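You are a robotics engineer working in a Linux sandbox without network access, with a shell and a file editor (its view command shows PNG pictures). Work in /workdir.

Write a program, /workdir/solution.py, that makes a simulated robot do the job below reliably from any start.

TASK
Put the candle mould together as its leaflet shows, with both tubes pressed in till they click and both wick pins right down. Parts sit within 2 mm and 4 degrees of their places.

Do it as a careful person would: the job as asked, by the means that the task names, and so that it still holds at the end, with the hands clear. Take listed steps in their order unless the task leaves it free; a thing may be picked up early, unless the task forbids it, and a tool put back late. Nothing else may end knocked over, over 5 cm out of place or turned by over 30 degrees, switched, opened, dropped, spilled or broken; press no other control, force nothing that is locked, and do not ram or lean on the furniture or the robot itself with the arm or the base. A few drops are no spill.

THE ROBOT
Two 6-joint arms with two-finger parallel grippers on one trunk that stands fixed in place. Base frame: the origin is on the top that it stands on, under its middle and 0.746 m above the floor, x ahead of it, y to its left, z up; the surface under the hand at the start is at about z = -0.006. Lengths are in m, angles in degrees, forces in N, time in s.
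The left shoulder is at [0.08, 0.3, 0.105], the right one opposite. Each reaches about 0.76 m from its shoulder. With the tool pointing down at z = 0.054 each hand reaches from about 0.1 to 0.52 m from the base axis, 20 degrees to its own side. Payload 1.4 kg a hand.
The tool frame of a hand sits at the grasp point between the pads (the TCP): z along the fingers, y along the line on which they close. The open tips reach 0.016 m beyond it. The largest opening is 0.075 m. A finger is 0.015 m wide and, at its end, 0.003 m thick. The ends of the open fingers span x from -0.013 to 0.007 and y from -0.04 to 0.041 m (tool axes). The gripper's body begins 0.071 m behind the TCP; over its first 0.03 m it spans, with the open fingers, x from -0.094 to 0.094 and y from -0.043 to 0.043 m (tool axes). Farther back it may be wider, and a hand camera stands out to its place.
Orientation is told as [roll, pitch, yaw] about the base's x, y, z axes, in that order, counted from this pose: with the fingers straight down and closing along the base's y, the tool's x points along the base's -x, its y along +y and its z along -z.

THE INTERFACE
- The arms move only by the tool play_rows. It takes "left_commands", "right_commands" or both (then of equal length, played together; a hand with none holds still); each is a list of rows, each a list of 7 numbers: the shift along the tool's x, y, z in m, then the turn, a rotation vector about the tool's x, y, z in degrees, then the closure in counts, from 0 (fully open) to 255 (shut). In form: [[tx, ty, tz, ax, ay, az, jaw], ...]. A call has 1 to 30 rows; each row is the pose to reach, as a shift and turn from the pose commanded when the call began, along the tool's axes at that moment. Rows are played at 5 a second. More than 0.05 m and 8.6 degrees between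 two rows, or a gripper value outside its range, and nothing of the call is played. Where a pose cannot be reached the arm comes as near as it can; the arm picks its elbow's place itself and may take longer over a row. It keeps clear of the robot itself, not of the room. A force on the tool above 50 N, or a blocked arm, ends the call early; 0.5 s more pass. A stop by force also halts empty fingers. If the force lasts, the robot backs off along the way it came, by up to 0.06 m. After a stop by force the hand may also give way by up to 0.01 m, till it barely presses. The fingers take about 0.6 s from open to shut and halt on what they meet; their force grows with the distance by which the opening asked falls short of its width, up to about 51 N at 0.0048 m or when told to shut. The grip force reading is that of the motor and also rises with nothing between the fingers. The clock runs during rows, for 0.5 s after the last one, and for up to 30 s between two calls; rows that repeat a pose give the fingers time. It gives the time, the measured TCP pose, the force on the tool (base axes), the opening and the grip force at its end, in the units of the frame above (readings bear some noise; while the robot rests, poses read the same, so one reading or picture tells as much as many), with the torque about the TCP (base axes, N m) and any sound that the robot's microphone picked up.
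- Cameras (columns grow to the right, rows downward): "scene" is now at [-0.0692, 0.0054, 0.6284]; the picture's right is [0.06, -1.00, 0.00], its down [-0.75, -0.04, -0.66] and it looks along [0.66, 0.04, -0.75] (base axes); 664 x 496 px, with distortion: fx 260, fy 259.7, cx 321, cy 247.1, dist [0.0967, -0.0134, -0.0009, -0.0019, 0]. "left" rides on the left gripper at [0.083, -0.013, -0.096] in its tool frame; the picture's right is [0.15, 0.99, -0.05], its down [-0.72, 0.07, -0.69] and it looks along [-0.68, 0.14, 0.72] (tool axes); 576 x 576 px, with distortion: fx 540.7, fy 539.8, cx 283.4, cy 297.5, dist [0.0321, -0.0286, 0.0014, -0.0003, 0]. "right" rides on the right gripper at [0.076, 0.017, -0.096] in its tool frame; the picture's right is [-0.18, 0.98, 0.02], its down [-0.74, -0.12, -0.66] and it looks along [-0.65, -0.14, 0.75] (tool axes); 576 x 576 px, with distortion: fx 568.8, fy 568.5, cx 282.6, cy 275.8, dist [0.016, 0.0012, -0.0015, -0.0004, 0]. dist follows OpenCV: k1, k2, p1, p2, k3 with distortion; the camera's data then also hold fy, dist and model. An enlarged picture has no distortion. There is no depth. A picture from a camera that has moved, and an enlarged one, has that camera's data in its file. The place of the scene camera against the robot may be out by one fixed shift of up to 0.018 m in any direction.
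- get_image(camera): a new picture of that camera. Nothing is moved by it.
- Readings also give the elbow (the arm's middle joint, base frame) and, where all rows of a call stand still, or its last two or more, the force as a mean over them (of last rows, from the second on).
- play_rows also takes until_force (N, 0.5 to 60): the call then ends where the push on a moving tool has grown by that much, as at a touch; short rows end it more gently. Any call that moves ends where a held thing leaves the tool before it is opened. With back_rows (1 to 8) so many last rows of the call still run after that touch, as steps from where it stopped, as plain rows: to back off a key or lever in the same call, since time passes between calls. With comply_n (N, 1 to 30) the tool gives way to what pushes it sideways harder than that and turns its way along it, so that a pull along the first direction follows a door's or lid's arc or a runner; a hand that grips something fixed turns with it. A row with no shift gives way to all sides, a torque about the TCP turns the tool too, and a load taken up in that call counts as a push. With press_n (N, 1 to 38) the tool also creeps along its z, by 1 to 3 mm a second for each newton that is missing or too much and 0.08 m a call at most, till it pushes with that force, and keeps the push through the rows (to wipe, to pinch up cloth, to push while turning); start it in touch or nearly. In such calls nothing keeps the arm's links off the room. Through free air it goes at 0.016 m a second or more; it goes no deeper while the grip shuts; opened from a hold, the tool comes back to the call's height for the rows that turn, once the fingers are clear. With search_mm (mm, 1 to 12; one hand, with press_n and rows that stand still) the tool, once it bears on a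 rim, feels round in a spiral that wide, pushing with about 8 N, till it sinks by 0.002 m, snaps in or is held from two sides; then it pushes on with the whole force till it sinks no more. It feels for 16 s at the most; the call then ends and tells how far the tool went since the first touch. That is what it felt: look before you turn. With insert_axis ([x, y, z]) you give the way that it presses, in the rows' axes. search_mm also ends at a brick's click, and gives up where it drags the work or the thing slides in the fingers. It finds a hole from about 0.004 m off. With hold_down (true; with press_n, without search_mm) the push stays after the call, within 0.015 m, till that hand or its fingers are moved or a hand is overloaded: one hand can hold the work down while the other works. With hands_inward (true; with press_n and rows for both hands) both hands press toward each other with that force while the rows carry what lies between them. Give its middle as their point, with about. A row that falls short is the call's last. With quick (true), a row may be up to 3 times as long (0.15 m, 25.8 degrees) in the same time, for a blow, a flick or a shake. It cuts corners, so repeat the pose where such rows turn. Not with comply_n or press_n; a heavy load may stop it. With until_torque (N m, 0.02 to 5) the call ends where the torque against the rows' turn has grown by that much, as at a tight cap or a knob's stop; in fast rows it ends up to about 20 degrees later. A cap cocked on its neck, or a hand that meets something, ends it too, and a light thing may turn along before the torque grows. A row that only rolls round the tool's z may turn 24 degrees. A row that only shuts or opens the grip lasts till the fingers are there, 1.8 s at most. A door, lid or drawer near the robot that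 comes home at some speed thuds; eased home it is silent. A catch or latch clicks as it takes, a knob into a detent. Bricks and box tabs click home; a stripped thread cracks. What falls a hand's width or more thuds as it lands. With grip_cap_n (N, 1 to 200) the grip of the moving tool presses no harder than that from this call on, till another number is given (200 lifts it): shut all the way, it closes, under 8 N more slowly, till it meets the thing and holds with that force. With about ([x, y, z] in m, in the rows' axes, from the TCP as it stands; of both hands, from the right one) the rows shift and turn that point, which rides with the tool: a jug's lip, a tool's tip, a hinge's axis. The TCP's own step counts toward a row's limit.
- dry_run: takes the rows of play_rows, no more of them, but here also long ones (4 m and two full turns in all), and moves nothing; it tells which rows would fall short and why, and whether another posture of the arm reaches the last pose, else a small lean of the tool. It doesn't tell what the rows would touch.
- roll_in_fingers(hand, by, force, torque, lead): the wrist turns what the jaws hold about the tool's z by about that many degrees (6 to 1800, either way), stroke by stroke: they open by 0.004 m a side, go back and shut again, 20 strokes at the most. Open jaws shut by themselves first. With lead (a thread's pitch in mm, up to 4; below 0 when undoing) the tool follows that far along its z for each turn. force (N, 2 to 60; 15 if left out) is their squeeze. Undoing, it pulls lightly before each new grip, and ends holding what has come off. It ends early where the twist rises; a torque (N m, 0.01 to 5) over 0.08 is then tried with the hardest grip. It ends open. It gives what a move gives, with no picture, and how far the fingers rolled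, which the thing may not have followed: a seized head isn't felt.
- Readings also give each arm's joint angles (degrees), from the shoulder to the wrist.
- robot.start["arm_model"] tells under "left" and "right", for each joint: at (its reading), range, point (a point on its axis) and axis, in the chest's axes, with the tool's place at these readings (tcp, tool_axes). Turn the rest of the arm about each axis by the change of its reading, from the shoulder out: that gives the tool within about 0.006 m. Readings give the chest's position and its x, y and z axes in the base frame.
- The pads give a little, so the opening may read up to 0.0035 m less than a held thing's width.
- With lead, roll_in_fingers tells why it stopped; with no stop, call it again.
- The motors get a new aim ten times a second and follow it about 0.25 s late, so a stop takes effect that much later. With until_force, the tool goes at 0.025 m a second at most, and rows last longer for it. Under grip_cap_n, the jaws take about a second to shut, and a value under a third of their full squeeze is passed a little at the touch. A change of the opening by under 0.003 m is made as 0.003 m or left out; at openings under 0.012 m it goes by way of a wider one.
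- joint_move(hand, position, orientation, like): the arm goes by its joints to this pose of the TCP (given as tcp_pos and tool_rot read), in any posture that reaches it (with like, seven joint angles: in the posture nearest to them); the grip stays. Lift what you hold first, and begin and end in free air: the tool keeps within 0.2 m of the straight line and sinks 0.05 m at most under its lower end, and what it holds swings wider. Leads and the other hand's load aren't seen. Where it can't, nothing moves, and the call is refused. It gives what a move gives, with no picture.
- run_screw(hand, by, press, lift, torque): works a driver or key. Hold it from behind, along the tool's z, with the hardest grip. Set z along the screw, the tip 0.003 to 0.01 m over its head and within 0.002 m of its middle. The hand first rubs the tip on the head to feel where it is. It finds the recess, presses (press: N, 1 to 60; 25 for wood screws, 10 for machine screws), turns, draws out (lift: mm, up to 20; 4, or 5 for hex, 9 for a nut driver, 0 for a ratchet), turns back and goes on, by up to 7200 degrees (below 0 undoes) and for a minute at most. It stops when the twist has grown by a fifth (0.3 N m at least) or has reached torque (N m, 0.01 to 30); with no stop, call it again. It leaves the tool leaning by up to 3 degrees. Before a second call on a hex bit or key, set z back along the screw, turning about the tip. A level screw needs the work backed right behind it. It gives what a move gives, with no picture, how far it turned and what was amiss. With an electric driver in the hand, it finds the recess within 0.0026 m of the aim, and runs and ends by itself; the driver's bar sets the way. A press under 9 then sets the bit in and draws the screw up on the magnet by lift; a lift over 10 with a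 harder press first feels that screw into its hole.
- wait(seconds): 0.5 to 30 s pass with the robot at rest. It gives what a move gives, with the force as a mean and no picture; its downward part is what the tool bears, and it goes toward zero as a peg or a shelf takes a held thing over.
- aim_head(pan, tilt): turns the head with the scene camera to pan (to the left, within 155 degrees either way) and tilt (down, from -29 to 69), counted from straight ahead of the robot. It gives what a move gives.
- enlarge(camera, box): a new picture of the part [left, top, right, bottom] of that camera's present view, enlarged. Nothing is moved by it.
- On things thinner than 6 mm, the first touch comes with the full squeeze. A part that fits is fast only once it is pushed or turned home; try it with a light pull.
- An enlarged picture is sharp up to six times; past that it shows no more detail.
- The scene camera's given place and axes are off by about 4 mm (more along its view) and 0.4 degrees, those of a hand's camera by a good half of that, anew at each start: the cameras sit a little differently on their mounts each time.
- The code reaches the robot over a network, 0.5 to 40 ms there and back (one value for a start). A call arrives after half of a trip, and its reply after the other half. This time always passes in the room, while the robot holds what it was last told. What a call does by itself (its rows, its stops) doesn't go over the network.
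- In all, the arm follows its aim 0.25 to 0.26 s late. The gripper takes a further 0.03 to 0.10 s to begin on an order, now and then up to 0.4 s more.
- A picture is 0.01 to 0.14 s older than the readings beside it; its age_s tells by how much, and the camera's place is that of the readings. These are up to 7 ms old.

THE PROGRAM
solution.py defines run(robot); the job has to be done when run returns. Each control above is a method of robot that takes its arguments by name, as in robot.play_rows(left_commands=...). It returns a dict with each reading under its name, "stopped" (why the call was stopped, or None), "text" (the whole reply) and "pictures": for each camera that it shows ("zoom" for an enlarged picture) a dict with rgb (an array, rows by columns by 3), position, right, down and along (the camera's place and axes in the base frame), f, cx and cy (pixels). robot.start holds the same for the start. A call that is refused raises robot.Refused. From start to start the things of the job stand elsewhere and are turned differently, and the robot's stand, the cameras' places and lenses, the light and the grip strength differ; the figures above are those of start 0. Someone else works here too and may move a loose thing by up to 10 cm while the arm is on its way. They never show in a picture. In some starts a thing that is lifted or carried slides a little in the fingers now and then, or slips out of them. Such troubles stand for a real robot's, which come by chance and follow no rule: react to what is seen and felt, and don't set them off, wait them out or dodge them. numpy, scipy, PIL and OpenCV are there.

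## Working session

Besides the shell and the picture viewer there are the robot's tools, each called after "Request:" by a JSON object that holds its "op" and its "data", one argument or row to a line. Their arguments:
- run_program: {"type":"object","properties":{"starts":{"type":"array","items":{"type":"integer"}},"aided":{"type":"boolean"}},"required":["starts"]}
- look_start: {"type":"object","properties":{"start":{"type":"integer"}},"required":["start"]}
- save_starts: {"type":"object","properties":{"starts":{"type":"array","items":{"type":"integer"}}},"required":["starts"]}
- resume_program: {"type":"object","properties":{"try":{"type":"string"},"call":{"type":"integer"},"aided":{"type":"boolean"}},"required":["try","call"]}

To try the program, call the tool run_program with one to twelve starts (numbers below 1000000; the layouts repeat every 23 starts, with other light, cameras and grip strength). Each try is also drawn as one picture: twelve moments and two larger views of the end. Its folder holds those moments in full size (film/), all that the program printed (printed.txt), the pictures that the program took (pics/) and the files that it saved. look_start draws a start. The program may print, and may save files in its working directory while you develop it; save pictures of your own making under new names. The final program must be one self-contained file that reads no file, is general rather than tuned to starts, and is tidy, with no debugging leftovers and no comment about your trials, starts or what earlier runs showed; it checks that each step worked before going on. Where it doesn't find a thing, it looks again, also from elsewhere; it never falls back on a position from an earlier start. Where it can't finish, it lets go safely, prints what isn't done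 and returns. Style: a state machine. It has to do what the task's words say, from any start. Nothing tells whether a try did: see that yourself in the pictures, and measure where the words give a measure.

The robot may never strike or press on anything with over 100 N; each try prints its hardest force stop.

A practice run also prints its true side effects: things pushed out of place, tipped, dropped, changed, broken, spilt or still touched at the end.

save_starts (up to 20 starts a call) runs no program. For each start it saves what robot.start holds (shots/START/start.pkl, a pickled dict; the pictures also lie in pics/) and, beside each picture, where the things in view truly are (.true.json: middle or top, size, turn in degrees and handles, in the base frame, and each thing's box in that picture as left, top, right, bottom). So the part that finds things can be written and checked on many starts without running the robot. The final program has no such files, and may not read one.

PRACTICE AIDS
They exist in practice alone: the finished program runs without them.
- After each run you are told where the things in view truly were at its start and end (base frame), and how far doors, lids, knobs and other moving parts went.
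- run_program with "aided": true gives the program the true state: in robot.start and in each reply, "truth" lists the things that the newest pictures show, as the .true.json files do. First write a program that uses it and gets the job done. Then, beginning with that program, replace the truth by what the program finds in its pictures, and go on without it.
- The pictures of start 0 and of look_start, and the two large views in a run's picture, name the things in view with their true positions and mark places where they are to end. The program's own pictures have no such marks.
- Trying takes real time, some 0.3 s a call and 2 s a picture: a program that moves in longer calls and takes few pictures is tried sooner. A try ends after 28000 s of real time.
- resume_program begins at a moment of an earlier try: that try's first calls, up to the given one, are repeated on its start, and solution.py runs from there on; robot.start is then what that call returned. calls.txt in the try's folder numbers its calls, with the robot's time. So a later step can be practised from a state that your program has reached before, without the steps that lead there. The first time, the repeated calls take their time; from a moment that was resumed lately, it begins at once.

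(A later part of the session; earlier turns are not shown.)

```bash
cd /workdir && cat src/d_arm.py
```

```text
# --------------------------------------------------------------------------
# The robot
# --------------------------------------------------------------------------

class Setback(Exception):
    """A step did not go as planned; the job takes stock and tries again."""


class Link:
    """Calls the robot and keeps its newest readings."""

    def __init__(self, robot):
        self.robot, self.start = robot, robot.start
        self.reading = robot.start
        self.clicks = 0

    def call(self, control, **arguments):
        try:
            reply = getattr(self.robot, control)(**arguments)
        except self.robot.Refused as refusal:
            raise Setback(f"{control} was refused: {refusal}") from refusal
        if "left_tcp_pos" in reply:
            self.reading = reply
            self.clicks += any(sound in str(reply.get("heard")) for sound in ("click", "snap"))
        return reply

    def view(self, camera, carrier, mount, points=None, margin=0.0):
        """A new picture; enlarged to show these points and a margin (mm) round them."""
        if points is None:
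            return View(self.call("get_image", camera=camera)["pictures"][camera], carrier, mount)
        lens = self.start["pictures"][camera]
        extent = np.array(lens["rgb"].shape[1::-1])
        p = apply(inverse(carrier.T @ mount), points)
        depth = np.maximum(p[:, 2:], 20)
        slopes = p[:, :2] / depth
        r2 = np.minimum((slopes ** 2).sum(1, keepdims=True), 2)
        k1, k2 = lens.get("dist", (0, 0))[:2]
        pixels = slopes * (1 + k1 * r2 + k2 * r2 ** 2) * lens["f"] + (lens["cx"], lens["cy"])
        span = np.ptp(pixels, axis=0) + 2 * margin * lens["f"] / depth.mean()
        half = extent / 2 * np.clip((span / extent).max(), 1 / 6, 1)
        middle = np.clip((pixels.min(0) + pixels.max(0)) / 2, half, extent - half)
        box = np.rint([*(middle - half), *(middle + half)]).astype(int).tolist()
        return View(self.call("enlarge", camera=camera, box=box)["pictures"]["zoom"], carrier, mount)


class Arm:
    """One arm. Its poses are true poses in the room: the joint readings are corrected by
    offsets, and the base by a shift, which are learnt from the hand camera's pictures."""

    JOINTS = [0, 1, 3, 4, 5, 6]
    STIFFNESS = np.array([80, 80, 80, 10, 10, 10])          # N m per radian
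    TRAIL = np.array([0.15, 0.5, 0.28, 0.22, 0.22, 0.3])    # by friction, behind the command
    SLIP = np.array([0.12, 0.2, 0.2, 0.2, 0.2, 0.2])        # the least step of a joint
    WIDEST = 75.0

    def __init__(self, link, side):
        self.link, self.side = link, side
        model = {key: np.array(value, float) for key, value in link.start["arm_model"][side].items()}
        chest = pose(np.transpose(link.start["chest axes"]),
                     np.multiply(link.start["chest position"], 1000))
        self.home, self.limits = model["at"][self.JOINTS], model["range"][self.JOINTS]
        self.pivots = apply(chest, model["point"][self.JOINTS] * 1000)
        self.axes = unit(model["axis"][self.JOINTS] @ chest[:3, :3].T)
        tool_axes = Rotation.from_matrix(model["tool_axes"].T).as_matrix()
        self.home_tool = chest @ pose(tool_axes, model["tcp"] * 1000)
        self.mount = inverse(self.read_pose()) @ camera_pose(link.start["pictures"][side])
        self.offsets, self.shift = np.zeros(6), np.zeros(3)
        self.command, self.jaw, self.held = self.read_pose(), 0, None

    def find_mount(self, picture):
        """Corrects the camera's place on the hand by where it sees the fingers."""
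        camera = Body("camera", self.mount)
        fingers = Body("fingers", np.eye(4), fingers_shape(self.opening()))
        fit = Fit([(View(picture, camera, np.eye(4)), fingers)], {camera: (2.5, 0.25)})
        if fit.acquire(7, zoom=0.04, count=3) > 0.5:
            self.mount = camera.T

    # Readings

    def read(self, name):
        return np.array(self.link.reading[f"{self.side}_{name}"], float)

    def read_pose(self):
        R = Rotation.from_euler("xyz", self.read("tool_rot"), degrees=True).as_matrix()
        return pose(R @ FINGERS_DOWN, self.read("tcp_pos") * 1000)

    def opening(self):
        return float(self.read("width")) * 1000

    def joints(self):
        return self.solve(self.read_pose(), self.read("joint angles")[self.JOINTS])[0]

    def lead(self):
        """How far each joint's command is ahead of it."""
        q = self.joints()
        return self.solve(self.command, q)[0] - q

    # Kinematics

    def links(self, q):
        """How each link has moved from its place at the start."""
        moves = [np.eye(4)]
        for axis, pivot, angle in zip(self.axes, self.pivots, q - self.home):
            R = turn(axis * angle)
            moves.append(moves[-1] @ pose(R, pivot - R @ pivot))
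        return np.array(moves[1:])

    def forward(self, q):
        """The tool's pose as it would be read, and its shift and turn per degree of each joint."""
        links = self.links(q)
        T = links[-1] @ self.home_tool
        axes = np.einsum("nij,nj->ni", links[:, :3, :3], self.axes)
        pivots = np.einsum("nij,nj->ni", links[:, :3, :3], self.pivots) + links[:, :3, 3]
        return T, np.hstack([np.radians(np.cross(axes, T[:3, 3] - pivots)), axes]).T

    def solve(self, goal, q):
        for _ in range(15):
            T, J = self.forward(q)
            error = np.concatenate([goal[:3, 3] - T[:3, 3], turn_of(goal @ inverse(T))])
            if length(error) < 0.01:
                return q, True
            step = np.linalg.solve(J.T @ J + 1e-4 * np.eye(6), J.T @ error)
            q = q + step * min(1, 30 / np.abs(step).max())
        return q, False

    def tool(self, q=None):
        q = self.joints() if q is None else q
        return shifted(self.forward(q + self.offsets)[0], self.shift)

    def leverage(self, q, point):
        """The shift and turn, per degree of each joint, of a point that rides with the tool."""
        J = self.forward(q + self.offsets)[1]
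        J[:3] += np.radians(np.cross(J[3:].T, point - self.tool(q)[:3, 3])).T
        return J

    def outward(self, point):
        return unit(flat(point - self.pivots[0] - self.shift))

    def radius(self, T):
        return length(flat(T[:3, 3] - self.pivots[0] - self.shift))

    def posture(self, T):
        """The joint readings for a tool pose, and how far they stay from their limits."""
        q = self.home + (self.axes[0, 2] * bearing(self.outward(T[:3, 3])), 0, 20, 0, 0, 0)
        q, solved = self.solve(shifted(T, -self.shift), q)
        q = q - self.offsets
        room = np.minimum(q - self.limits[:, 0], self.limits[:, 1] - q).min()
        return q, room if solved else -90.0

    def leaning(self, T):
        """The posture for a tool pose, with the fingers leant outward as far as it needs."""
        axis = np.cross(self.outward(T[:3, 3]), Z)
        lean = 0.0
        while lean < 50:
            q, room = self.posture(turned(T, axis * lean))
            if room > 1:
                return q
            lean += min(1.5 - room, 8)
        return None

    def reaching(self, T):
        q = self.leaning(T)
        if q is None:
            raise Setback(f"a pose is out of the {self.side} arm's reach")
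        return q

    def hand(self, T, opening=None):
        opening = round(self.opening() if opening is None else opening)
        return Body(f"{self.side} hand", T, cached_hand(opening, tuple(self.mount[:3, 3].round())))

    def bodies(self, q=None, opening=None):
        """Hand, wrist and forearm."""
        q = self.joints() if q is None else q
        links = [shifted(T, self.shift) for T in self.links(q + self.offsets)]
        forearm = turn(swing(X, self.pivots[3] - self.pivots[2]))
        return [self.hand(links[5] @ self.home_tool, opening),
                Body("wrist", links[3] @ pose(p=self.pivots[4]), WRIST),
                Body("forearm", links[2] @ pose(forearm, self.pivots[2]), FOREARM)]

    def parked(self):
        aside = 40 * np.sign(self.pivots[0, 1])
        place = flat(self.pivots[0]) + self.shift + (heading(aside) + Z) * 240
        return self.posture(pose(aimed(aside, 30), place))[0]

    def viewpoints(self, target, distances):
        """Postures in which the camera has a point in view, clear of the fingers."""
        ahead = bearing(self.outward(target))
        sight = self.mount[:3, :3] @ unit((0, -0.2, 1))
        for aside, tilt, spin, distance in itertools.product(
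                (-40, -20, 0, 20, 40), (12, 24, 36), range(-90, 91, 30), distances):
            R = aimed(ahead + aside, tilt, spin)
            q, room = self.posture(pose(R, target - R @ (self.mount[:3, 3] + sight * distance)))
            if room > 5 and self.radius(self.tool(q)) > 190:
                yield q

    def view(self, points=None, margin=0.0):
        return self.link.view(self.side, self.hand(self.tool()), self.mount, points, margin)

    # Motion

    def play(self, poses):
        """Commands these poses of the tool, one in each row."""
        steps = [inverse(self.command) @ T for T in poses]
        rows = [[*map(float, T[:3, 3] / 1000), *map(float, turn_of(T)), self.jaw] for T in steps]
        before = self.tool()
        reply = self.link.call("play_rows", **{f"{self.side}_commands": rows})
        stopped = reply["stopped"] or "out of reach" * ("out of reach" in reply["text"])
        self.command = self.read_pose() if stopped else poses[-1]
        if self.held:
            self.held.T = self.tool() @ inverse(before) @ self.held.T
        if stopped:
            raise Setback(f"the {self.side} arm was stopped: {stopped}")

    def shift_aim(self, aim, rows):
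        """Changes the joints' commands evenly to these."""
        aims = np.linspace(self.joints() + self.lead(), aim, rows + 1)[1:]
        self.play([self.forward(q)[0] for q in aims])

    def follow(self, postures, stride):
        """Goes through these postures in rows of at most stride mm."""
        track = [self.joints()]
        for goal in postures:
            start = track[-1]
            poses = [self.forward(start + s * (goal - start))[0] for s in np.linspace(0, 1, 9)]
            shift, angle = 8 * np.max([apart(a, b) for a, b in zip(poses, poses[1:])], axis=0)
            n = int(1.3 * max(shift / stride, angle / min(6, stride / 2))) + 1
            shares = np.arange(1, n + 1) / n
            shares -= 0.3 * np.sin(2 * np.pi * shares) / (2 * np.pi)
            track += [start + s * (goal - start) for s in shares]
        track[-1:] = [track[-2] + s * (track[-1] - track[-2]) for s in (0.6, 0.88, 1)]
        aims = track[1:] + self.TRAIL * np.tanh(np.diff(track, axis=0) / 0.015)
        for i in range(0, len(aims), 30):
            self.play([self.forward(q)[0] for q in aims[i:i + 30]])

    def glide(self, *goals, stride=8.0):
        """Moves the tool along straight lines."""
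        poses = [self.tool()]
        for goal in goals:
            shift, angle = apart(poses[-1], goal)
            n = int(1.4 * max(shift, 3 * angle) / stride) + 1
            poses += [blend(poses[-1], goal, (i + 1) / n) for i in range(n)]
        self.follow([self.reaching(T) for T in poses[1:]], stride)

    def nudge(self, goal, point, weights):
        """Takes the tool a little nearer to a pose, by just those joints whose slip will do more
        good than harm. The weights are for the shift of a point (in the tool's axes) and for
        the turn. Tells whether there was anything to gain."""
        q, T = self.joints(), self.tool()
        error = weights * np.append(apply(goal - T, point), turn_of(goal @ inverse(T)))
        A = weights[:, None] * self.leverage(q, apply(T, point))

        def outcome(used):
            step = used * np.linalg.lstsq(A * used, error, rcond=1e-3)[0]
            step = np.sign(step) * np.maximum(np.abs(step), self.SLIP)
            return np.hypot(length(A @ step - error), length(A * used * 0.5 * self.SLIP)), step

        step = min(map(outcome, itertools.product((0, 1), repeat=6)), key=lambda o: o[0])[1]
        trace("      nudge", error / weights, step, self.lead())
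        if step.any():
            way, lead = np.sign(step), self.lead()
            needed = np.abs(step) + self.TRAIL
            wanted = way * np.clip(way * lead + self.SLIP / 2, needed, needed + 2 * self.TRAIL)
            self.shift_aim(q + np.where(way, wanted, lead / 2), 3)
        return step.any()

    def push(self, q, point, force):
        """Aims as far beyond a posture as makes the soft joints press a point straight down."""
        torques = -force * np.degrees(self.leverage(q, point)[2]) / 1000
        trail = self.TRAIL * np.tanh((q - self.joints()) / 0.5)
        self.shift_aim(q + trail + np.degrees(torques / self.STIFFNESS), 5)

    def ease_off(self):
        """Takes the strain out of the joints."""
        for _ in range(3):
            if (np.abs(self.lead()) > self.TRAIL).any():
                self.shift_aim(self.joints(), 5)

    def open_to(self, opening):
        self.held = None
        self.jaw = int(np.clip(round(255 * (1 - opening / self.WIDEST)), 0, 255))
        self.play([self.command] * 3)


WRIST = block_of((-75, -40, -38), (56, 40, 110))
FOREARM = block_of((0, -35, -35), (240, 35, 45))
MAST = Body("mast", np.eye(4), block_of((-120, -60, 0), (30, 60, 680)))


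@functools.lru_cache(maxsize=None)
def cached_hand(opening, camera):
    return hand_shape(opening, np.array(camera))


def aimed(azimuth, tilt, spin=0.0):
    """A tool orientation: fingers tilted from straight down toward an azimuth, then spun."""
    return turn(Z * azimuth) @ turn(-Y * tilt) @ FINGERS_DOWN @ turn(Z * spin)
```

```bash
cd /workdir && cat src/e_bench.py src/f_plan.py
```

```text
# --------------------------------------------------------------------------
# The bench: what stands where
# --------------------------------------------------------------------------

KIT = {"foot": 1, "tube": 2, "block": 1, "pan": 1, "bridge": 1, "pin": 2}
TABLE = ((80, -230), (560, 430))          # the stretch that the hands can work on
ON_TABLE = ((5, 5, 0.05), (0.02, 0.02, 4))
STANDING_PIN = ((5, 5, 1), (3, 3, 0.02))
SEEN = 0.52                               # the support of a part that is really there


def rests(kind, size):
    """The ways in which a part may stand at the origin."""
    if kind == "pin":
        leans = itertools.product((-4, -2, 0, 2, 4), (-2, 2), (0,))
        poses = [pose(turn(lean), Z * 5.5) for lean in leans]
    else:
        poses = [pose(turn(Z * yaw)) for yaw in range(0, 180, 180 if kind == "tube" else 3)]
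    return [Body(kind, T, SHAPES[kind], size) for T in poses]


def leaflets_in(view):
    """The leaflets that stand on the table: large, white, printed, with a long lower edge."""
    hsv = cv2.cvtColor(view.rgb, cv2.COLOR_RGB2HSV)
    white = ((hsv[..., 1] < 64) & (hsv[..., 2] > 165)).astype(np.uint8)
    joined = cv2.morphologyEx(white, cv2.MORPH_CLOSE, np.ones((5, 5)))
    joined = cv2.morphologyEx(joined, cv2.MORPH_OPEN, np.ones((3, 3)))
    for contour in cv2.findContours(joined, cv2.RETR_EXTERNAL, cv2.CHAIN_APPROX_SIMPLE)[0]:
        hull = cv2.approxPolyDP(cv2.convexHull(contour), 2.5, True)[:, 0]
        if len(hull) < 3 or cv2.contourArea(hull) < 4000:
            continue
        if white[cv2.fillConvexPoly(np.zeros_like(white), hull, 1) > 0].mean() > 0.93:
            continue
        ends = max(zip(hull, np.roll(hull, -1, axis=0)), key=lambda side: side[0][0] - side[1][0])
        right, left = (view.on_level(end, 0) for end in ends)
        T = pose(turn(Z * (bearing(left - right) - 90)), (left + right) / 2)
        if 200 < length(left - right) < 600 and 350 < T[0, 3] < 900 and abs(T[1, 3]) < 600:
            yield Body("leaflet", T, leaflet_shape(length(left - right) + 10))


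class Bench:
    """The room's frame is that of the scene camera, with the table at z = 0."""

    def __init__(self, link, arms):
        self.link, self.arms = link, arms
        self.head = None
        self.parts, self.leaflets = [], []

    def of(self, kind):
        return [part for part in self.parts if part.kind == kind]

    @property
    def foot(self):
        return self.of("foot")[0]

    def loose(self):
        return [part for part in self.parts if part not in self.foot.whole()]

    def things(self):
        """All that may hide something."""
        return self.parts + [body for arm in self.arms for body in arm.bodies()]

    def view(self, points=None, margin=0.0):
        return self.link.view("scene", self.head, np.eye(4), points, margin)

    def overview(self):
        (x0, y0), (x1, y1) = TABLE
        corners = np.array([(x0 + 20, y0, 0), (x0 + 50, y1 + 20, 0), (x1, y0, 130), (x1, y1, 90)])
        return Search(self.view(corners), *TABLE)

    def rescale(self, factor, cameras=()):
        """Stretches all that the scene camera has seen, which its pictures can't tell apart."""
        under = flat(self.head.T[:3, 3])
        for body in [self.head, *self.parts, *self.leaflets, *cameras]:
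            body.T = shifted(body.T, (factor - 1) * (body.T[:3, 3] - under))
            body.size *= factor

    # Finding things

    def first_look(self):
        """Aims the head, and finds the leaflets, the foot and the kit's size."""
        self.link.call("aim_head", pan=15, tilt=56)
        picture = self.link.call("get_image", camera="scene")["pictures"]["scene"]
        self.head = Body("head", shifted(camera_pose(picture), Z * 5))
        self.leaflets = list(leaflets_in(View(picture, self.head, np.eye(4))))
        feet = [foot for size in (0.92, 0.96, 1.0, 1.04, 1.08) for foot in rests("foot", size)]
        for foot in self.overview().best(feet, 3):
            view = self.view(foot.corners(), 15)
            if Fit([(view, foot)], {foot: ((9, 9, 15), ON_TABLE[1])}).acquire(6, 2, 0.03) > SEEN:
                eye = self.head.T[:3, 3]
                stretch = eye[2] / (eye[2] - foot.T[2, 3])
                foot.T = pose(foot.T[:3, :3], eye + stretch * (foot.T[:3, 3] - eye))
                foot.size *= stretch
                self.parts = [foot]
                return
        raise Setback("the mould's foot isn't in sight")

    def confirm(self, part, look=None):
        """Looks closely for a part near its supposed place; if it is there, corrects the place."""
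        bodies, before = part.whole(), part.T
        view = (look or self.view)(np.vstack([body.corners() for body in bodies]), 15)
        replaced = self.foot.whole() if part.kind == "foot" else bodies
        others = bodies + [body for body in self.things() if body not in replaced]
        leeway = STANDING_PIN if part.kind == "pin" and slant(part.T) < 30 else ON_TABLE
        fit = Fit([(view, body) for body in bodies], {part: leeway}, others)
        support = fit.acquire(6, 3)
        trace("confirm", part.kind, support, part.T[:3, 3], views=[view], bodies=bodies, others=fit.others)
        if support > SEEN:
            return True
        part.move(before)
        return False

    def vacant(self, part):
        """Whether nothing known takes up the part's place; only pins may stand in their block."""
        return all(part.gap(other) > -1 and length(part.middle() - other.middle()) > 8
                   for other in self.parts + self.leaflets
                   if {part.kind, other.kind} != {"pin", "block"})

    def find(self, kind, search, look=None):
        """Adds a part of this kind, if the search shows one that isn't known yet."""
        for part in search.best(rests(kind, self.foot.size), 6):
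            if self.vacant(part) and self.confirm(part, look) and self.vacant(part):
                self.parts.append(part)
                return True
        return False

    def find_mould(self):
        foot = self.foot
        if not self.confirm(foot):
            turns = [foot.at(rest.T) for rest in rests("foot", foot.size)]
            found = next(filter(self.confirm, self.overview().best(turns, 4)), None)
            if not found:
                raise Setback("the mould isn't in sight")
            foot.move(found.T)

    def survey(self):
        """Checks that all is where it was, and searches for what isn't."""
        self.find_mould()
        for part in self.loose():
            if not any(part is arm.held for arm in self.arms) and not self.confirm(part):
                self.parts.remove(part)
        missing = [kind for kind, count in KIT.items() for _ in range(count - len(self.of(kind)))]
        if missing:
            search = self.overview()
            for kind in missing:
                self.find(kind, search)

    # Calibration

    def calibrate(self, sightings):
        """Learns each arm's offsets and shift, and the true size of things, from sightings:
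        (arm, joint readings, view from its hand)."""
        views = [view for _, _, view in sightings]
        close_ups = [(self.view(part.corners(), 15), part) for part in self.parts]
        leeways = {part: STANDING_PIN if part.kind == "pin" else ON_TABLE for part in self.parts}
        leeways.update({view.carrier: (6, 3) for view in views})
        leeways[self.head] = ((0.01, 0.01, 5), (0.4, 0.4, 0.001))
        fit = Fit(close_ups + list(itertools.product(views, self.parts)), leeways, self.parts)
        support = fit.refine()
        trace("bundle", support, fit.drift()[-6:], views=views, bodies=self.parts, others=self.parts)
        cameras = [Body("camera", view.camera()) for view in views]
        weights = 1 / np.array([1, 1, 1, 0.25, 0.25, 0.25])
        priors = 1 / np.array(2 * [1, 1, 1, 3, 3, 3, 10, 10, 6] + [0.02])
        for _ in range(3):
            known = np.concatenate([[*arm.offsets, *(arm.shift - Z * 5)] for arm in self.arms])
            A, b = [np.diag(priors)], [-priors * np.append(known, 0)]
            for (arm, q, _), camera in zip(sightings, cameras):
                seen, model = camera.T @ inverse(arm.mount), arm.tool(q)
                J, i = np.zeros((6, 19)), 9 * self.arms.index(arm)
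                J[:, i:i + 9] = np.hstack([arm.forward(q + arm.offsets)[1], np.eye(6, 3)])
                J[:3, 18] = flat(self.head.T[:3, 3]) - camera.T[:3, 3]
                A.append(weights[:, None] * J)
                b.append(weights * [*(seen - model)[:3, 3], *turn_of(seen @ inverse(model))])
            step = np.linalg.lstsq(np.vstack(A), np.concatenate(b), rcond=None)[0]
            for arm, change in zip(self.arms, step[:18].reshape(2, 9)):
                arm.offsets, arm.shift = arm.offsets + change[:6], arm.shift + change[6:]
            self.rescale(1 + step[18], cameras)
        trace("calibrated", self.foot.size, [(arm.offsets, arm.shift) for arm in self.arms], "rms", np.sqrt(np.mean(np.square(b[1:]), 0)) / weights)

    # Measuring at the mould

    def track(self, part, viewers, reach, twist):
        """Measures the mould and a part at it, which may be off by reach mm and twist degrees,
        in pictures from the head and from these arms. Tells whether the part is seen."""
        mould = [body for body in self.foot.whole() if body is not part]
        others = self.things()
        points = np.vstack([body.corners() for body in mould + [part]])
        views, leeways = [self.view(points, 8)], {self.foot: ON_TABLE}
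        fit = Fit([(views[0], body) for body in mould], leeways, others)
        support = fit.acquire(8, 3) if reach else fit.refine()
        if support < SEEN - 0.1:
            fit.place(fit.priors)
            raise Setback("the mould isn't where it was")
        supports = [support]
        for arm in viewers:
            view = arm.view(points, 8)
            fit = Fit([(view, body) for body in mould], {view.carrier: (2, 0.6)}, others)
            support = fit.acquire(8, 1, 0.015, 1 + bool(reach))
            supports.append(support)
            if support > SEEN - 0.1 and sum(fit.count.values()) > 80:
                views.append(view)
                leeways[view.carrier] = (2, 0.6)
        fit = Fit([(view, part) for view in views], {part: (4, twist)}, others)
        support = fit.acquire(reach, twist) if reach else fit.refine()
        leeways.update({body: (0.4, 0.3) for body in mould if body.kind in ("pan", "bridge")})
        Fit(list(itertools.product(views, mould + [part])), {**leeways, part: (2, twist / 2)},
            others).refine((1.5,))
        trace("track", part.kind, support, np.array(list(fit.support.values())), list(fit.count.values()), "mould", np.array(supports), views=views, bodies=mould + [part], others=others)
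        return support > SEEN - 0.1


# --------------------------------------------------------------------------
# Planning: grips, viewpoints and ways that keep clear of things
# --------------------------------------------------------------------------

# height: of the pinch on the part; width: between the pads; wide, loose: the opening to take it
# and to let it go; tilts: of the fingers
Hold = collections.namedtuple("Hold", "height width wide loose tilts")
PINCH = np.array([1.0, 0.0, 10.0])        # in the tool's axes
TAKING = {"tube": Hold(65, 41.7, 66, 56, (0, 8, 16)),
          "pan": Hold(9.5, 56, 75, 70, (0, 8, 16, 24, -8, -16)),
          "bridge": Hold(9.5, 16, 36, 27, (0, 8, 16, 24, -8, -16)),
          "pin": Hold(111, 14.6, 34, 28, (26, 32, 38, 44))}
# For a part that sticks in its seat: the fingertips on a tube's collar, or shut on a pin's knob.
PUSHING = {"tube": Hold(82.5, 35.5, 50, 50, (0, 4, 8, 12)),
           "pin": Hold(130, 0, 0, 0, (0, 8, 16, 24))}
# How far over its seat a part first meets it.
MOUTH = {"tube": 12, "pan": 7, "bridge": 13, "pin": 100}
ROUND = ("tube", "pin")


def likenesses(kind, T):
    """The poses that look the same as this one."""
    return [T @ pose(turn(Z * spin)) for spin in range(0, 360, 15 if kind in ROUND else 180)]


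class Planner:
    def __init__(self, bench):
        self.bench = bench
        self.failed = []

    def other(self, arm):
        return next(other for other in self.bench.arms if other is not arm)

    def obstacles(self, *ignored):
        bodies = [MAST, *self.bench.parts, *self.bench.leaflets]
        return [body for body in bodies if body not in ignored]

    @staticmethod
    def clearance(bodies, obstacles):
        return min((body.gap(obstacle) for body in bodies for obstacle in obstacles), default=99)

    def hidden(self, points, bodies, eye=None):
        """The share of the points that these bodies hide, from the head if no eye is given."""
        eye = self.bench.head.T[:3, 3] if eye is None else eye
        return float(np.any([body.hides(points, eye) for body in bodies], axis=0).mean())

    # Ways

    def ways(self, arm, start, goal):
        """Ways between two postures, the lowest and most direct first."""
        yield [goal]
        ends = [arm.tool(start), arm.tool(goal)]
        top = max(T[2, 3] for T in ends)
        for rise, draw in ((0, 0), (0, 60), (35, 0), (35, 60), (0, 120), (70, 0), (70, 60),
                           (110, 0), (110, 80), (160, 40), (160, 120)):
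            over = [shifted(T, Z * (min(top + rise, 290) - T[2, 3])) for T in ends]
            drawn = [shifted(T, -arm.outward(T[:3, 3]) * min(draw, arm.radius(T) - 190))
                     for T in over]
            way = [arm.leaning(T) for T in [over[0], *drawn[:2 * bool(draw)], over[1]]]
            if all(q is not None for q in way):
                yield way + [goal]

    def travel(self, arm, goal, margin=24.0):
        """Takes an arm to a posture on a way that keeps a margin from all things, or a smaller
        one from those that are close to the way's ends."""
        start, held = arm.joints(), arm.held
        obstacles = self.obstacles(held) + self.other(arm).bodies()
        in_hand = inverse(arm.tool()) @ held.T if held else None

        def gaps(q):
            bodies = arm.bodies(q) + ([held.at(arm.tool(q) @ in_hand)] if held else [])
            return np.array([[body.height(), *map(body.gap, obstacles)] for body in bodies])

        ends = [(arm.tool(start), gaps(start)), (arm.tool(goal), np.maximum(gaps(goal), 4))]

        def lack(way, limit):
            worst = 0.0
            for a, b in zip([start] + way, way):
                shift, angle = apart(arm.tool(a), arm.tool(b))
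                for q in np.linspace(a, b, int(max(shift, 2 * angle) / 15) + 2)[1:]:
                    near = [gap - 2 + 0.15 * apart(arm.tool(q), T)[0] for T, gap in ends]
                    wanted = np.min(near, axis=0).clip(max=margin)
                    worst = max(worst, ((wanted - gaps(q)) / np.maximum(wanted, 4)).max())
                    if worst >= limit:
                        return worst
            return worst

        best, least = None, 0.6
        for way in self.ways(arm, start, goal):
            lacking = lack(way, least)
            if lacking < least:
                best, least = way, lacking - 0.05
            if least < 0.05:
                break
        if best is None:
            raise Setback(f"the {arm.side} arm has no clear way")
        trace("travel", arm.side, len(best), least, [e[1].min() for e in ends], goal)
        arm.follow(best, 22 if held else 35)
        trace("      arrived", arm.joints() - goal, arm.lead())

    def park(self, arm):
        if np.abs(arm.joints() - arm.parked()).max() > 8:
            self.travel(arm, arm.parked())

    # Viewpoints

    def tour(self, arm, count):
        """Postures as unlike each other as can be, from which a hand sees the foot."""
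        free = [q for q in arm.viewpoints(self.bench.foot.middle(), (280, 380))
                if arm.bodies(q)[0].height() > 120
                and self.clearance(arm.bodies(q), self.obstacles()) > 55]
        chosen = [arm.parked()]
        while free and len(chosen) <= count:
            chosen.append(max(free, key=lambda q: min(length((q - c) * (2, 2, 2, 1, 1, 1))
                                                      for c in chosen)))
        return sorted(chosen[1:], key=lambda q: q[5])

    def lookout(self, arm, points, busy):
        """A posture from which a hand sees these points from another side than the head does,
        and is out of the way of the busy bodies."""
        target = points.mean(0)
        from_head = unit(self.bench.head.T[:3, 3] - target)
        shown = np.vstack([points, self.bench.foot.balls()[0][::4]])
        ranked = []
        for q in arm.viewpoints(target, (260, 320, 380)):
            eye = apply(arm.tool(q), arm.mount[:3, 3])
            cost = abs(unit(eye - target) @ from_head) + length(eye - target) / 600
            ranked.append((cost + 2 * self.hidden(points, busy + self.bench.loose(), eye), q))
        for _, q in sorted(ranked, key=lambda entry: entry[0]):
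            bodies = arm.bodies(q)
            if (bodies[0].height() > 110 and self.clearance(bodies, busy) > 45
                    and self.clearance(bodies, self.obstacles()) > 28
                    and self.hidden(shown, bodies) < 0.05):
                return q
        return None

    # Grips

    def cost(self, arm, part, grip, rise, opening, obstacles):
        """How awkward it is to hold a part at its place and this far over it."""
        T = part.T @ grip
        if T[:3, 0] @ arm.outward(T[:3, 3]) > 0.5:
            return np.inf
        (low, room), (high, high_room) = arm.posture(T), arm.posture(shifted(T, Z * rise))
        room = min(room, high_room)
        if room < 1.5:
            return np.inf
        bodies = arm.bodies(low, opening)
        gap = self.clearance(bodies + arm.bodies(high, opening), obstacles)
        if gap < 1.5:
            return np.inf
        wrist = (low - arm.home)[4:]
        return (3 / min(room, 10) + 10 / min(gap, 25) + wrist @ wrist / 100 ** 2
                + self.hidden(part.balls()[0], bodies))

    def placing(self, arm, part, grip, seat):
        """The least awkward way to bring a part that is held so to its seat: cost and pose."""
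        rise, opening = MOUTH[part.kind] * part.size + 14, TAKING[part.kind].loose
        options = [(self.cost(arm, part.at(T), grip, rise, opening, self.obstacles(part)), T)
                   for T in likenesses(part.kind, seat)]
        return min(options, key=lambda option: option[0])

    def grasps(self, part, hold, seat=None):
        """The ways to take a part, to a seat if one is given: cost, arm, and the tool's pose on
        the part. Those that are like one that has failed cost more."""
        for arm, tilt in itertools.product(self.bench.arms, hold.tilts):
            grip = pose(aimed(0, tilt), Z * hold.height * part.size) @ pose(p=-PINCH)
            cost = abs(tilt) / 25 + (0 if seat is None else self.placing(arm, part, grip, seat)[0])
            for spun in likenesses(part.kind, np.eye(4)) if cost < np.inf else ():
                taking = self.cost(arm, part, spun @ grip, 10, hold.wide, self.obstacles(part))
                taking += sum(max(apart(part.T @ spun @ grip, T)) < 25 for T in self.failed)
                if taking < np.inf:
                    yield cost + taking, arm, spun @ grip
```

```bash
cd /workdir && cat src/g_job.py src/dev_trace.py; cat summ.py tr.sh dev.py ed.py
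```

```text
# --------------------------------------------------------------------------
# The job
# --------------------------------------------------------------------------

PAN_LEVEL = FOOT_TOP + COLLAR_TOP
BRIDGE_LEVEL = PAN_LEVEL + NOTCH - BRIDGE_UNDERSIDE
PIN_LEVEL = BRIDGE_LEVEL + BRIDGE_TOP - KNOB

# The leaflet's order: each kind of part, with its seats in the foot's axes.
LEAFLET = {"tube": [(-PITCH, 0, FOOT_TOP), (PITCH, 0, FOOT_TOP)],
           "pan": [(0, 0, PAN_LEVEL)],
           "bridge": [(0, 0, BRIDGE_LEVEL)],
           "pin": [(-PITCH, 0, PIN_LEVEL), (PITCH, 0, PIN_LEVEL)]}

# Of a part against its seat. aside: its largest level offset where it meets the seat;
# rise: its height over home; angle: its turn
Misfit = collections.namedtuple("Misfit", "aside rise angle")


class Job:
    """A state machine. Each state is a method that gives the next state."""

    PATIENCE = 8            # setbacks in a row, with no part added

    def __init__(self, robot):
        self.link = Link(robot)
        self.arms = [Arm(self.link, side) for side in ("left", "right")]
        self.bench = Bench(self.link, self.arms)
        self.planner = Planner(self.bench)
        self.built, self.clicked = {}, []
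        self.arm = self.part = self.place = self.hold = self.grip = None
        self.viewers, self.engaged = [], False
        self.setbacks = 0

    def run(self):
        state = self.prepare
        while state:
            trace("==", state.__name__)
            try:
                state = state()
            except Setback as setback:
                print(f"Setback in {state.__name__}: {setback}")
                trace("SETBACK", setback)
                self.setbacks += 1
                state = self.survey if state in (self.recover, self.survey, self.choose) else self.recover
                state = state if self.setbacks <= self.PATIENCE else None

    # The part against its seat

    def seat(self, place):
        foot = self.bench.foot
        return pose(foot.T[:3, :3], foot.point(place))

    def home(self, part, place):
        """The pose in a seat that is most like the part's present one. A pin makes for the hole
        in the bridge until it is in, and then for the middle of its tube."""
        seat = self.seat(place)
        if part.kind == "pin":
            bridge = self.built[LEAFLET["bridge"][0]]
            holes = bridge.point([(-PITCH, 0, BRIDGE_TOP), (PITCH, 0, BRIDGE_TOP)])
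            hole = min(holes, key=lambda p: length(p - seat[:3, 3]))
            seat[2, 3] = hole[2] - KNOB * part.size
            if part.T[2, 3] > hole[2] - 12:
                seat[:2, 3] = hole[:2]
        if part.kind in ROUND:
            return pose(turn(swing(part.T[:3, 2], Z)) @ part.T[:3, :3], seat[:3, 3])
        return min(likenesses(part.kind, seat), key=lambda T: apart(T, part.T)[1])

    def meeting(self, part, place):
        """The points of a part that matter most for going into its seat."""
        if part.kind not in ROUND:
            return np.array([-PITCH * X, PITCH * X])
        rise = part.T[2, 3] - self.home(part, place)[2, 3]
        return np.array([Z * max(MOUTH[part.kind] - rise / part.size, 0)])

    def misfit(self, part=None, place=None):
        part, place = part or self.part, place or self.place
        home, points = self.home(part, place), self.meeting(part, place)
        off = flat(part.point(points) - part.at(home).point(points))
        return Misfit(max(map(length, off)), part.T[2, 3] - home[2, 3], apart(home, part.T)[1])

    def entered(self, part=None, place=None):
        """Whether a part is past the mouth of its seat."""
        part, misfit = part or self.part, self.misfit(part, place)
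        return misfit.aside < 4 and misfit.angle < 9 and misfit.rise < MOUTH[part.kind] * part.size - 3

    def measure(self, reach=0):
        """The part's misfit, from new pictures."""
        part = self.part
        if self.arm.held:
            self.check_grip()
        part.T = shifted(part.T, Z * max(-self.misfit().rise, 0))
        sunk_pin = part.kind == "pin" and part.T[2, 3] < 40
        for wide, twist in ((reach, 0.3 if sunk_pin else 4), (16, 12)):
            before = part.T
            if self.bench.track(part, self.viewers, wide, twist):
                trace("   misfit", part.kind, (part.point(self.meeting(part, self.place)) - part.at(self.home(part, self.place)).point(self.meeting(part, self.place))).mean(0), turn_of(part.T @ inverse(self.home(part, self.place))), "F", self.arm.read("ft_force"), "surprise", (part.T - before)[:3, 3])
                return self.misfit()
            part.T = before
        raise Setback(f"the {part.kind} isn't seen at the mould")

    def sight(self, part, leeway, reach, twist=4):
        """Corrects a part's pose by the working hand's own camera; gives how far it was off."""
        view, before = self.arm.view(), apply(part.T @ self.grip, PINCH)
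        others = [body for body in self.bench.things() if body is not self.part]
        fit = Fit([(view, part)], {part: leeway}, others)
        support = fit.acquire(reach, twist, 0.03)
        trace("sight", support, sum(fit.count.values()), fit.drift(), views=[view], bodies=[part], others=others)
        if support < SEEN:
            fit.place(fit.priors)
            raise Setback(f"the {self.arm.side} hand doesn't see the {part.kind}")
        return length(apply(part.T @ self.grip, PINCH) - before)

    def gripping(self):
        width = self.hold.width * self.part.size
        return 0.75 * width - 1 < self.arm.opening() < width + 3

    def check_grip(self):
        if not self.gripping():
            self.arm.held = None
            raise Setback(f"the {self.part.kind} isn't between the fingers")

    def over_seat(self, rise):
        """The tool's pose with the held part at a height over its seat."""
        grip = inverse(self.part.T) @ self.arm.tool()
        return shifted(self.home(self.part, self.place), Z * rise) @ grip

    def steer(self, rise, nudges=3):
        """Moves the held part to a height over its seat."""
        arm, part, goal = self.arm, self.part, self.over_seat(rise)
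        if np.greater(apart(goal, arm.tool()), (5, 2)).any() or not nudges:
            arm.glide(goal, stride=4)
        point = apply(inverse(arm.tool()), part.point(self.meeting(part, self.place).mean(0)))
        weights = np.array([1, 1, 0.4, 0.7, 0.7, 0.2 if part.kind in ROUND else 0.9])
        for _ in range(nudges):
            if not arm.nudge(goal, point, weights):
                break

    def post_watcher(self, part, postures):
        """Brings the free hand's camera to where it sees a part at the mould from the side."""
        watcher = self.planner.other(self.arm)
        busy = [body for q in postures for body in self.arm.bodies(q)]
        post = self.planner.lookout(watcher, part.balls()[0], busy)
        self.viewers = [self.arm]
        if post is not None:
            self.planner.travel(watcher, post)
            self.viewers.append(watcher)

    def clear_of_part(self):
        """How far the hand has to rise from its hold till the fingertips are over the part."""
        return (self.part.shape.high[2] - self.hold.height) * self.part.size + 8

    # States

    def prepare(self):
        for arm in self.arms:
            arm.find_mount(self.link.start["pictures"][arm.side])
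            raised = pose(aimed(0, 30), flat(arm.pivots[0]) + (240, 0, 240))
            arm.follow([arm.posture(raised)[0], arm.parked()], 38)
        self.bench.first_look()
        self.bench.survey()
        return self.calibrate

    def calibrate(self):
        bench, sightings = self.bench, []
        for arm in self.arms:
            for q in self.planner.tour(arm, 4):
                self.planner.travel(arm, q, margin=45)
                view = arm.view()
                fit = Fit([(view, part) for part in bench.parts], {view.carrier: (10, 3)},
                          bench.things())
                support = fit.acquire(55, 7, 0.07, 3)
                trace("tour", support, sum(fit.count.values()), fit.drift(), views=[view], bodies=bench.parts, others=fit.others)
                if support > SEEN:
                    sightings.append((arm, arm.joints(), view))
            self.planner.travel(arm, arm.parked(), margin=45)
        bench.calibrate(sightings)
        return self.choose

    def survey(self):
        for arm in sorted(self.arms, key=lambda arm: arm is self.arm):
            self.planner.park(arm)
        self.bench.survey()
        return self.carry if self.arm and self.arm.held else self.choose

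    def choose(self):
        for kind, places in LEAFLET.items():
            empty = [place for place in places if place not in self.built]
            if empty:
                break
        else:
            trace("FINAL", *[(part.kind, *self.misfit(part, place)) for place, part in self.built.items()])
            return None
        pairs = [(part, place) for part in self.bench.loose() if part.kind == kind for place in empty]
        stuck = [pair for pair in pairs if kind in PUSHING and self.entered(*pair)][:1]
        self.engaged = bool(stuck)
        self.hold = (PUSHING if stuck and self.misfit(*stuck[0]).rise < 10 else TAKING)[kind]
        options = [(*grasp, part, place) for part, place in stuck or pairs for grasp
                   in self.planner.grasps(part, self.hold, None if stuck else self.seat(place))]
        if not options:
            raise Setback(f"no {kind} can be taken")
        cost, self.arm, self.grip, self.part, self.place = min(options, key=lambda o: o[0])
        trace("chosen", kind + "!" * len(stuck), self.arm.side, cost, 180 - slant(self.grip), self.place, len(options))
        self.planner.failed.append(self.part.T @ self.grip)
        return self.approach

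    def approach(self):
        over = shifted(self.part.T @ self.grip, Z * (self.clear_of_part() + 22))
        self.planner.travel(self.arm, self.arm.reaching(over))
        self.arm.open_to(self.hold.wide)
        return self.grasp

    def grasp(self):
        arm, seen = self.arm, self.part.at(self.part.T)
        leeway = (4, 1 if seen.kind == "pin" else (0.5, 0.5, 3))
        self.sight(seen, leeway, 10)
        arm.glide(shifted(seen.T @ self.grip, Z * (self.clear_of_part() + 6)))
        if self.sight(seen, leeway, 5) > 5:
            raise Setback(f"the {seen.kind} has moved")
        arm.glide(seen.T @ self.grip, stride=6)
        for _ in range(6):
            self.sight(seen, leeway, 5)
            off = (seen.T @ self.grip - arm.tool())[:3, 3]
            trace("   off", off @ arm.tool()[:3, :3], turn_of(inverse(arm.tool()) @ seen.T @ self.grip))
            if length(off) < 1.8 and abs(off @ arm.tool()[:3, 1]) < 1:
                break
            if length(off) > 10:
                raise Setback(f"the {arm.side} hand doesn't get to the {seen.kind}")
            arm.nudge(seen.T @ self.grip, PINCH, np.array([1, 1, 1, 0.5, 0.5, 0.5]))
        arm.open_to(0)
        trace("   gripped", arm.opening(), self.hold.width * seen.size, arm.read("gripper_force"))
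        self.check_grip()
        if self.engaged:
            rises = (-self.misfit().rise, 0, 30)
            self.post_watcher(seen, [arm.reaching(shifted(arm.tool(), Z * rise)) for rise in rises])
            if self.hold in PUSHING.values():
                return self.press
            arm.held = self.part
            return self.slide
        self.part.T, arm.held = seen.T, self.part
        return self.lift

    def lift(self):
        arm, part = self.arm, self.part
        arm.glide(shifted(arm.tool(), part.T[:3, 2] * (52 if part.kind == "pin" else 25)))
        self.check_grip()
        self.sight(part, (4, 5), 10, 8)
        return self.carry

    def carry(self):
        arm, part = self.arm, self.part
        grip = inverse(part.T) @ arm.tool()
        cost, goal = self.planner.placing(arm, part, grip, self.seat(self.place))
        if cost == np.inf:
            raise Setback(f"the {part.kind} can't be brought to its seat as it is held")
        over = shifted(goal, Z * (MOUTH[part.kind] * part.size + 14))
        postures = [arm.reaching(T @ grip) for T in (over, goal, shifted(goal, Z * 60))]
        self.planner.travel(arm, postures[0])
        self.post_watcher(part.at(shifted(over, -Z * 10)), postures)
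        return self.align

    def align(self):
        hover = MOUTH[self.part.kind] * self.part.size + 3.5
        misfit = self.measure(12)
        for attempt in range(12):
            if misfit.aside < 0.8 + 0.05 * attempt and misfit.angle < 1.2 and misfit.rise < hover + 3:
                return self.enter
            self.steer(hover)
            misfit = self.measure()
        raise Setback(f"the {self.part.kind} doesn't come over its seat")

    def enter(self):
        """Lowers the part, without force, till it is past the mouth of its seat."""
        self.link.clicks = 0
        for depth in (7, 9):
            self.steer(MOUTH[self.part.kind] * self.part.size - depth, 0)
            self.engaged = self.entered()
            self.measure(4)
            self.engaged = self.entered()
            if self.engaged:
                return self.slide if self.part.kind == "pin" else self.lower
        raise Setback(f"the {self.part.kind} doesn't enter its seat")

    def lower(self):
        """Lowers the part in the middle of the play that its seat leaves it."""
        misfit, tube = self.misfit(), self.part.kind == "tube"
        rise = 4 if tube else 0.3
        for attempt in range(7):
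            if misfit.rise < rise + 2 and misfit.aside < 0.6 + 0.08 * attempt and misfit.angle < 1.5:
                break
            self.steer(rise, 1)
            misfit = self.measure(4)
        return self.press if tube else self.release

    def slide(self):
        """Pushes a pin down through the tight hole in the bridge, with just the force it needs."""
        force = 4
        for stroke in range(30):
            rise = (self.misfit() if stroke % 4 != 3 else self.measure(4)).rise - 7
            if rise < 0:
                return self.press
            self.arm.push(self.arm.reaching(self.over_seat(rise)), self.part.middle(), force)
            trace("   slide", force, self.arm.read("ft_force"), *self.misfit())
            force = np.clip(force + 0.3 * (self.misfit().rise - rise), 1, 20)
        raise Setback("the pin doesn't slide down")

    def press(self):
        """Pushes a tube till it clicks, or a pin till its knob is down, no harder than needed."""
        arm, part = self.arm, self.part
        home = self.over_seat(0) if arm.held else shifted(arm.tool(), -Z * (self.misfit().rise + 2))
        strongest = 42 if not arm.held else 30 if part.kind == "tube" else 22
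        for force in range(6, strongest + 1, 4):
            arm.push(arm.reaching(home), part.middle(), force)
            trace("   push", force, arm.read("ft_force"), (arm.tool() - home)[:3, 3], turn_of(arm.tool() @ inverse(home)), arm.opening())
            if part.kind == "tube" and self.link.clicks:
                self.clicked.append(part)
                break
            if arm.tool()[2, 3] < home[2, 3] - 4.5 or part.kind == "pin" and force > 6 and self.measure(4).rise < 0.2:
                break
        return self.release

    def release(self):
        arm = self.arm
        arm.ease_off()
        arm.open_to(self.hold.loose)
        arm.glide(shifted(arm.tool(), Z * (self.clear_of_part() + 20)))
        arm.open_to(arm.WIDEST)
        return self.inspect

    def inspect(self):
        misfit, part = self.measure(5), self.part
        trace("RESULT", part.kind, misfit.aside, misfit.rise, misfit.angle)
        if part.kind == "tube" and part not in self.clicked:
            raise Setback("the tube hasn't clicked")
        if misfit.aside > 1.7 or misfit.rise > (0.8 if part.kind == "pin" else 1.6) or misfit.angle > 3:
            raise Setback(f"the {part.kind} doesn't sit right")
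        self.built[self.place] = part
        self.bench.foot.riders.append(part)
        self.setbacks, self.planner.failed = 0, []
        return self.survey

    def recover(self):
        """Frees the working hand. A part that is in its seat stays there."""
        arm = self.arm
        if not arm:
            return None
        arm.ease_off()
        if arm.held and not self.gripping():
            arm.held = None
        if arm.held and self.engaged:
            return self.release
        if not arm.held:
            arm.open_to(max(arm.opening(), self.hold.loose))
        arm.glide(shifted(arm.tool(), Z * np.clip(170 - arm.tool()[2, 3], 15, 45)))
        if arm.held:
            self.sight(self.part, (4, 5), 10, 8)
        else:
            arm.open_to(arm.WIDEST)
        return self.survey


def run(robot):
    Job(robot).run()


import pickle, time
np.set_printoptions(precision=2, suppress=True, linewidth=200, legacy='1.25')
_N=[0,time.time(),None]
def _fmt(a):
    if isinstance(a,(float,np.floating)): return '%.2f'%a
    if isinstance(a,(list,tuple)): return '['+' '.join(_fmt(x) for x in a)+']'
    return str(a)
def trace(*args,views=(),bodies=(),others=()):
    tag=''
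    if views:
        _N[0]+=1; tag=' <%03d>'%_N[0]
        pickle.dump((_N[0],[(v.n,_pack(v.carrier),v.mount) for v in views],[_pack(b) for b in bodies],[_pack(b) for b in others if b not in bodies]),open('states.pkl','ab'))
        0 and sheet([draw(v,bodies,others) for v in views],'t%03d.jpg'%_N[0],min(3,len(views)),640,560)
    open('trace.txt','a').write('%4d %4.0f '%(_N[2].n if _N[2] else 0,time.time()-_N[1])+' '.join(_fmt(a) for a in args)+tag+'\n')
_call=Link.call
def _traced(self,control,**k):
    _N[2]=self; self.n=getattr(self,'n',0)+1
    r=_call(self,control,**k)
    if r.get('truth'): self.truth=r['truth']
    if control in('get_image','enlarge'): self.pics=getattr(self,'pics',0)+1
    if r.get('stopped') or r.get('heard'): trace('  !!',control,r.get('stopped'),'heard:',r.get('heard'))
    open('texts.txt','a').write('#%d %s %s\n%s\n'%(self.n,control,{a:b for a,b in k.items() if 'commands' not in a},r['text']))
    if control not in('get_image','enlarge'): pickle.dump((self.n,control,k,{a:b for a,b in r.items() if a not in('pictures','text','truth')}),open('log.pkl','ab'))
    return r
Link.call=_traced

def _pack(b): return (b.kind,b.T,b.size,getattr(b.shape,'key',None))
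_view=Link.view
def _numbered(self,*a,**k):
    v=_view(self,*a,**k); v.n=self.pics; return v
Link.view=_numbered
_hand=hand_shape
def hand_shape(o,c):
    s=_hand(o,c); s.key=(o,tuple(c)); return s
import sys,glob,re
for d in sorted(glob.glob(f'runs/{sys.argv[1]}*'),key=lambda d:int(d.split('start')[1])):
    L=open(d+'/trace.txt').read().split('\n')[:-1];o=[];n=0
    for l in L:
        w=l.split()
        if w[2]=='chosen':o.append('\n   %s %s c%s t%d'%(w[3],w[4][0],w[5],float(w[6])));n=0
        elif w[2]=='track':n+=1
        elif w[2]=='RESULT':o.append('=> %s n%d'%('/'.join(w[4:7]),n))
        elif w[2]=='SETBACK':o.append('[#%s %s]'%(w[0],' '.join(w[3:])[:70]))
        elif w[2]=='!!' and 'heard: None' not in l:o.append('<%s>'%l.split('heard: ')[1])
        elif w[2]=='FINAL':o.append('\n   '+' '.join(w[2:]))
    s=' '.join(o)
    if len(sys.argv)<3 and '[#' not in s:s=re.sub(r'\n +',' | ',s).replace('<snap> ','').replace('=> ','')
    print(d[5:],L[-1].split()[:2],s)
#!/bin/bash
# tr.sh RUN a b [exclude-regex]
awk -v a=$2 -v b=$3 '$1>=a && $1<=b {$2="";print}' runs/$1/trace.txt | grep -vE "${4:-confirm|track|arrived}" | sed 's/ \+/ /g; s/\[ /[/g; s/ \]/]/g; s/\([0-9]\.[0-9]\)[0-9]\([] ]\)/\1\2/g' | cut -c1-170
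# offline helpers: load(run, tag) -> views, bodies, others ; python3 dev.py RUN tag [tag...] draws v/a.jpg
import glob,json,sys,pickle,time,os
for f in['a_geom','b_shape','b2_models','c_vision','d_arm']+[os.path.basename(g)[:-3] for g in sorted(glob.glob('src/[efg]_*.py'))]+['dev_draw']: exec(compile(open(f'src/{f}.py').read(),f'src/{f}.py','exec'))
np.set_printoptions(precision=2,suppress=True,linewidth=200,legacy='1.25')
def trace(*a,**k): print(*a)
def folder(run): return sorted(glob.glob(f'runs/*{run}'))[-1]
def picture(run,n):
    f=sorted(glob.glob(folder(run)+'/pics/*.png'),key=lambda f:int(f.split('/')[-1].split('_')[0]))[n+2][:-3]+'json';p=json.load(open(f));p['rgb']=cv2.imread(f[:-4]+'png')[...,::-1];return p
def unpack(k,T,size,key):
    return Body(k,T,SHAPES.get(k) or(cached_hand(*key) if key else {'wrist':WRIST,'forearm':FOREARM}.get(k) or leaflet_shape(400)),size)
def states(run):
    f=open(folder(run)+'/states.pkl','rb');S={}
    try:
        while 1: s=pickle.load(f);S[s[0]]=s[1:]
    except EOFError: return S
def load(run,tag):
    V,B,O=states(run)[tag];B=[unpack(*b) for b in B]
    return [View(picture(run,n),unpack(*T),m) for n,T,m in V],B,B+[unpack(*b) for b in O]
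if __name__=='__main__':
    ims=[]
    for t in sys.argv[2:]:
        V,B,O=load(sys.argv[1],int(t.rstrip('fp')));ims+=[draw(v,B[-1:] if t[-1]=='p' else B,O,text=t,crop=t[-1]!='f') for v in V]
    sheet(ims,'v/a.jpg',min(3,len(ims)),520,460)
def sub(f,a,b,n=1):
    s=open('src/'+f).read()
    assert s.count(a)>=1,('missing',f,a)
    assert n==0 or s.count(a)==n,('count',s.count(a),f,a)
    open('src/'+f,'w').write(s.replace(a,b))
def between(f,a,b,new):
    s=open('src/'+f).read();i=s.index(a);j=s.index(b,i+1) if b else len(s)
    open('src/'+f,'w').write(s[:i]+new+s[j:])
```

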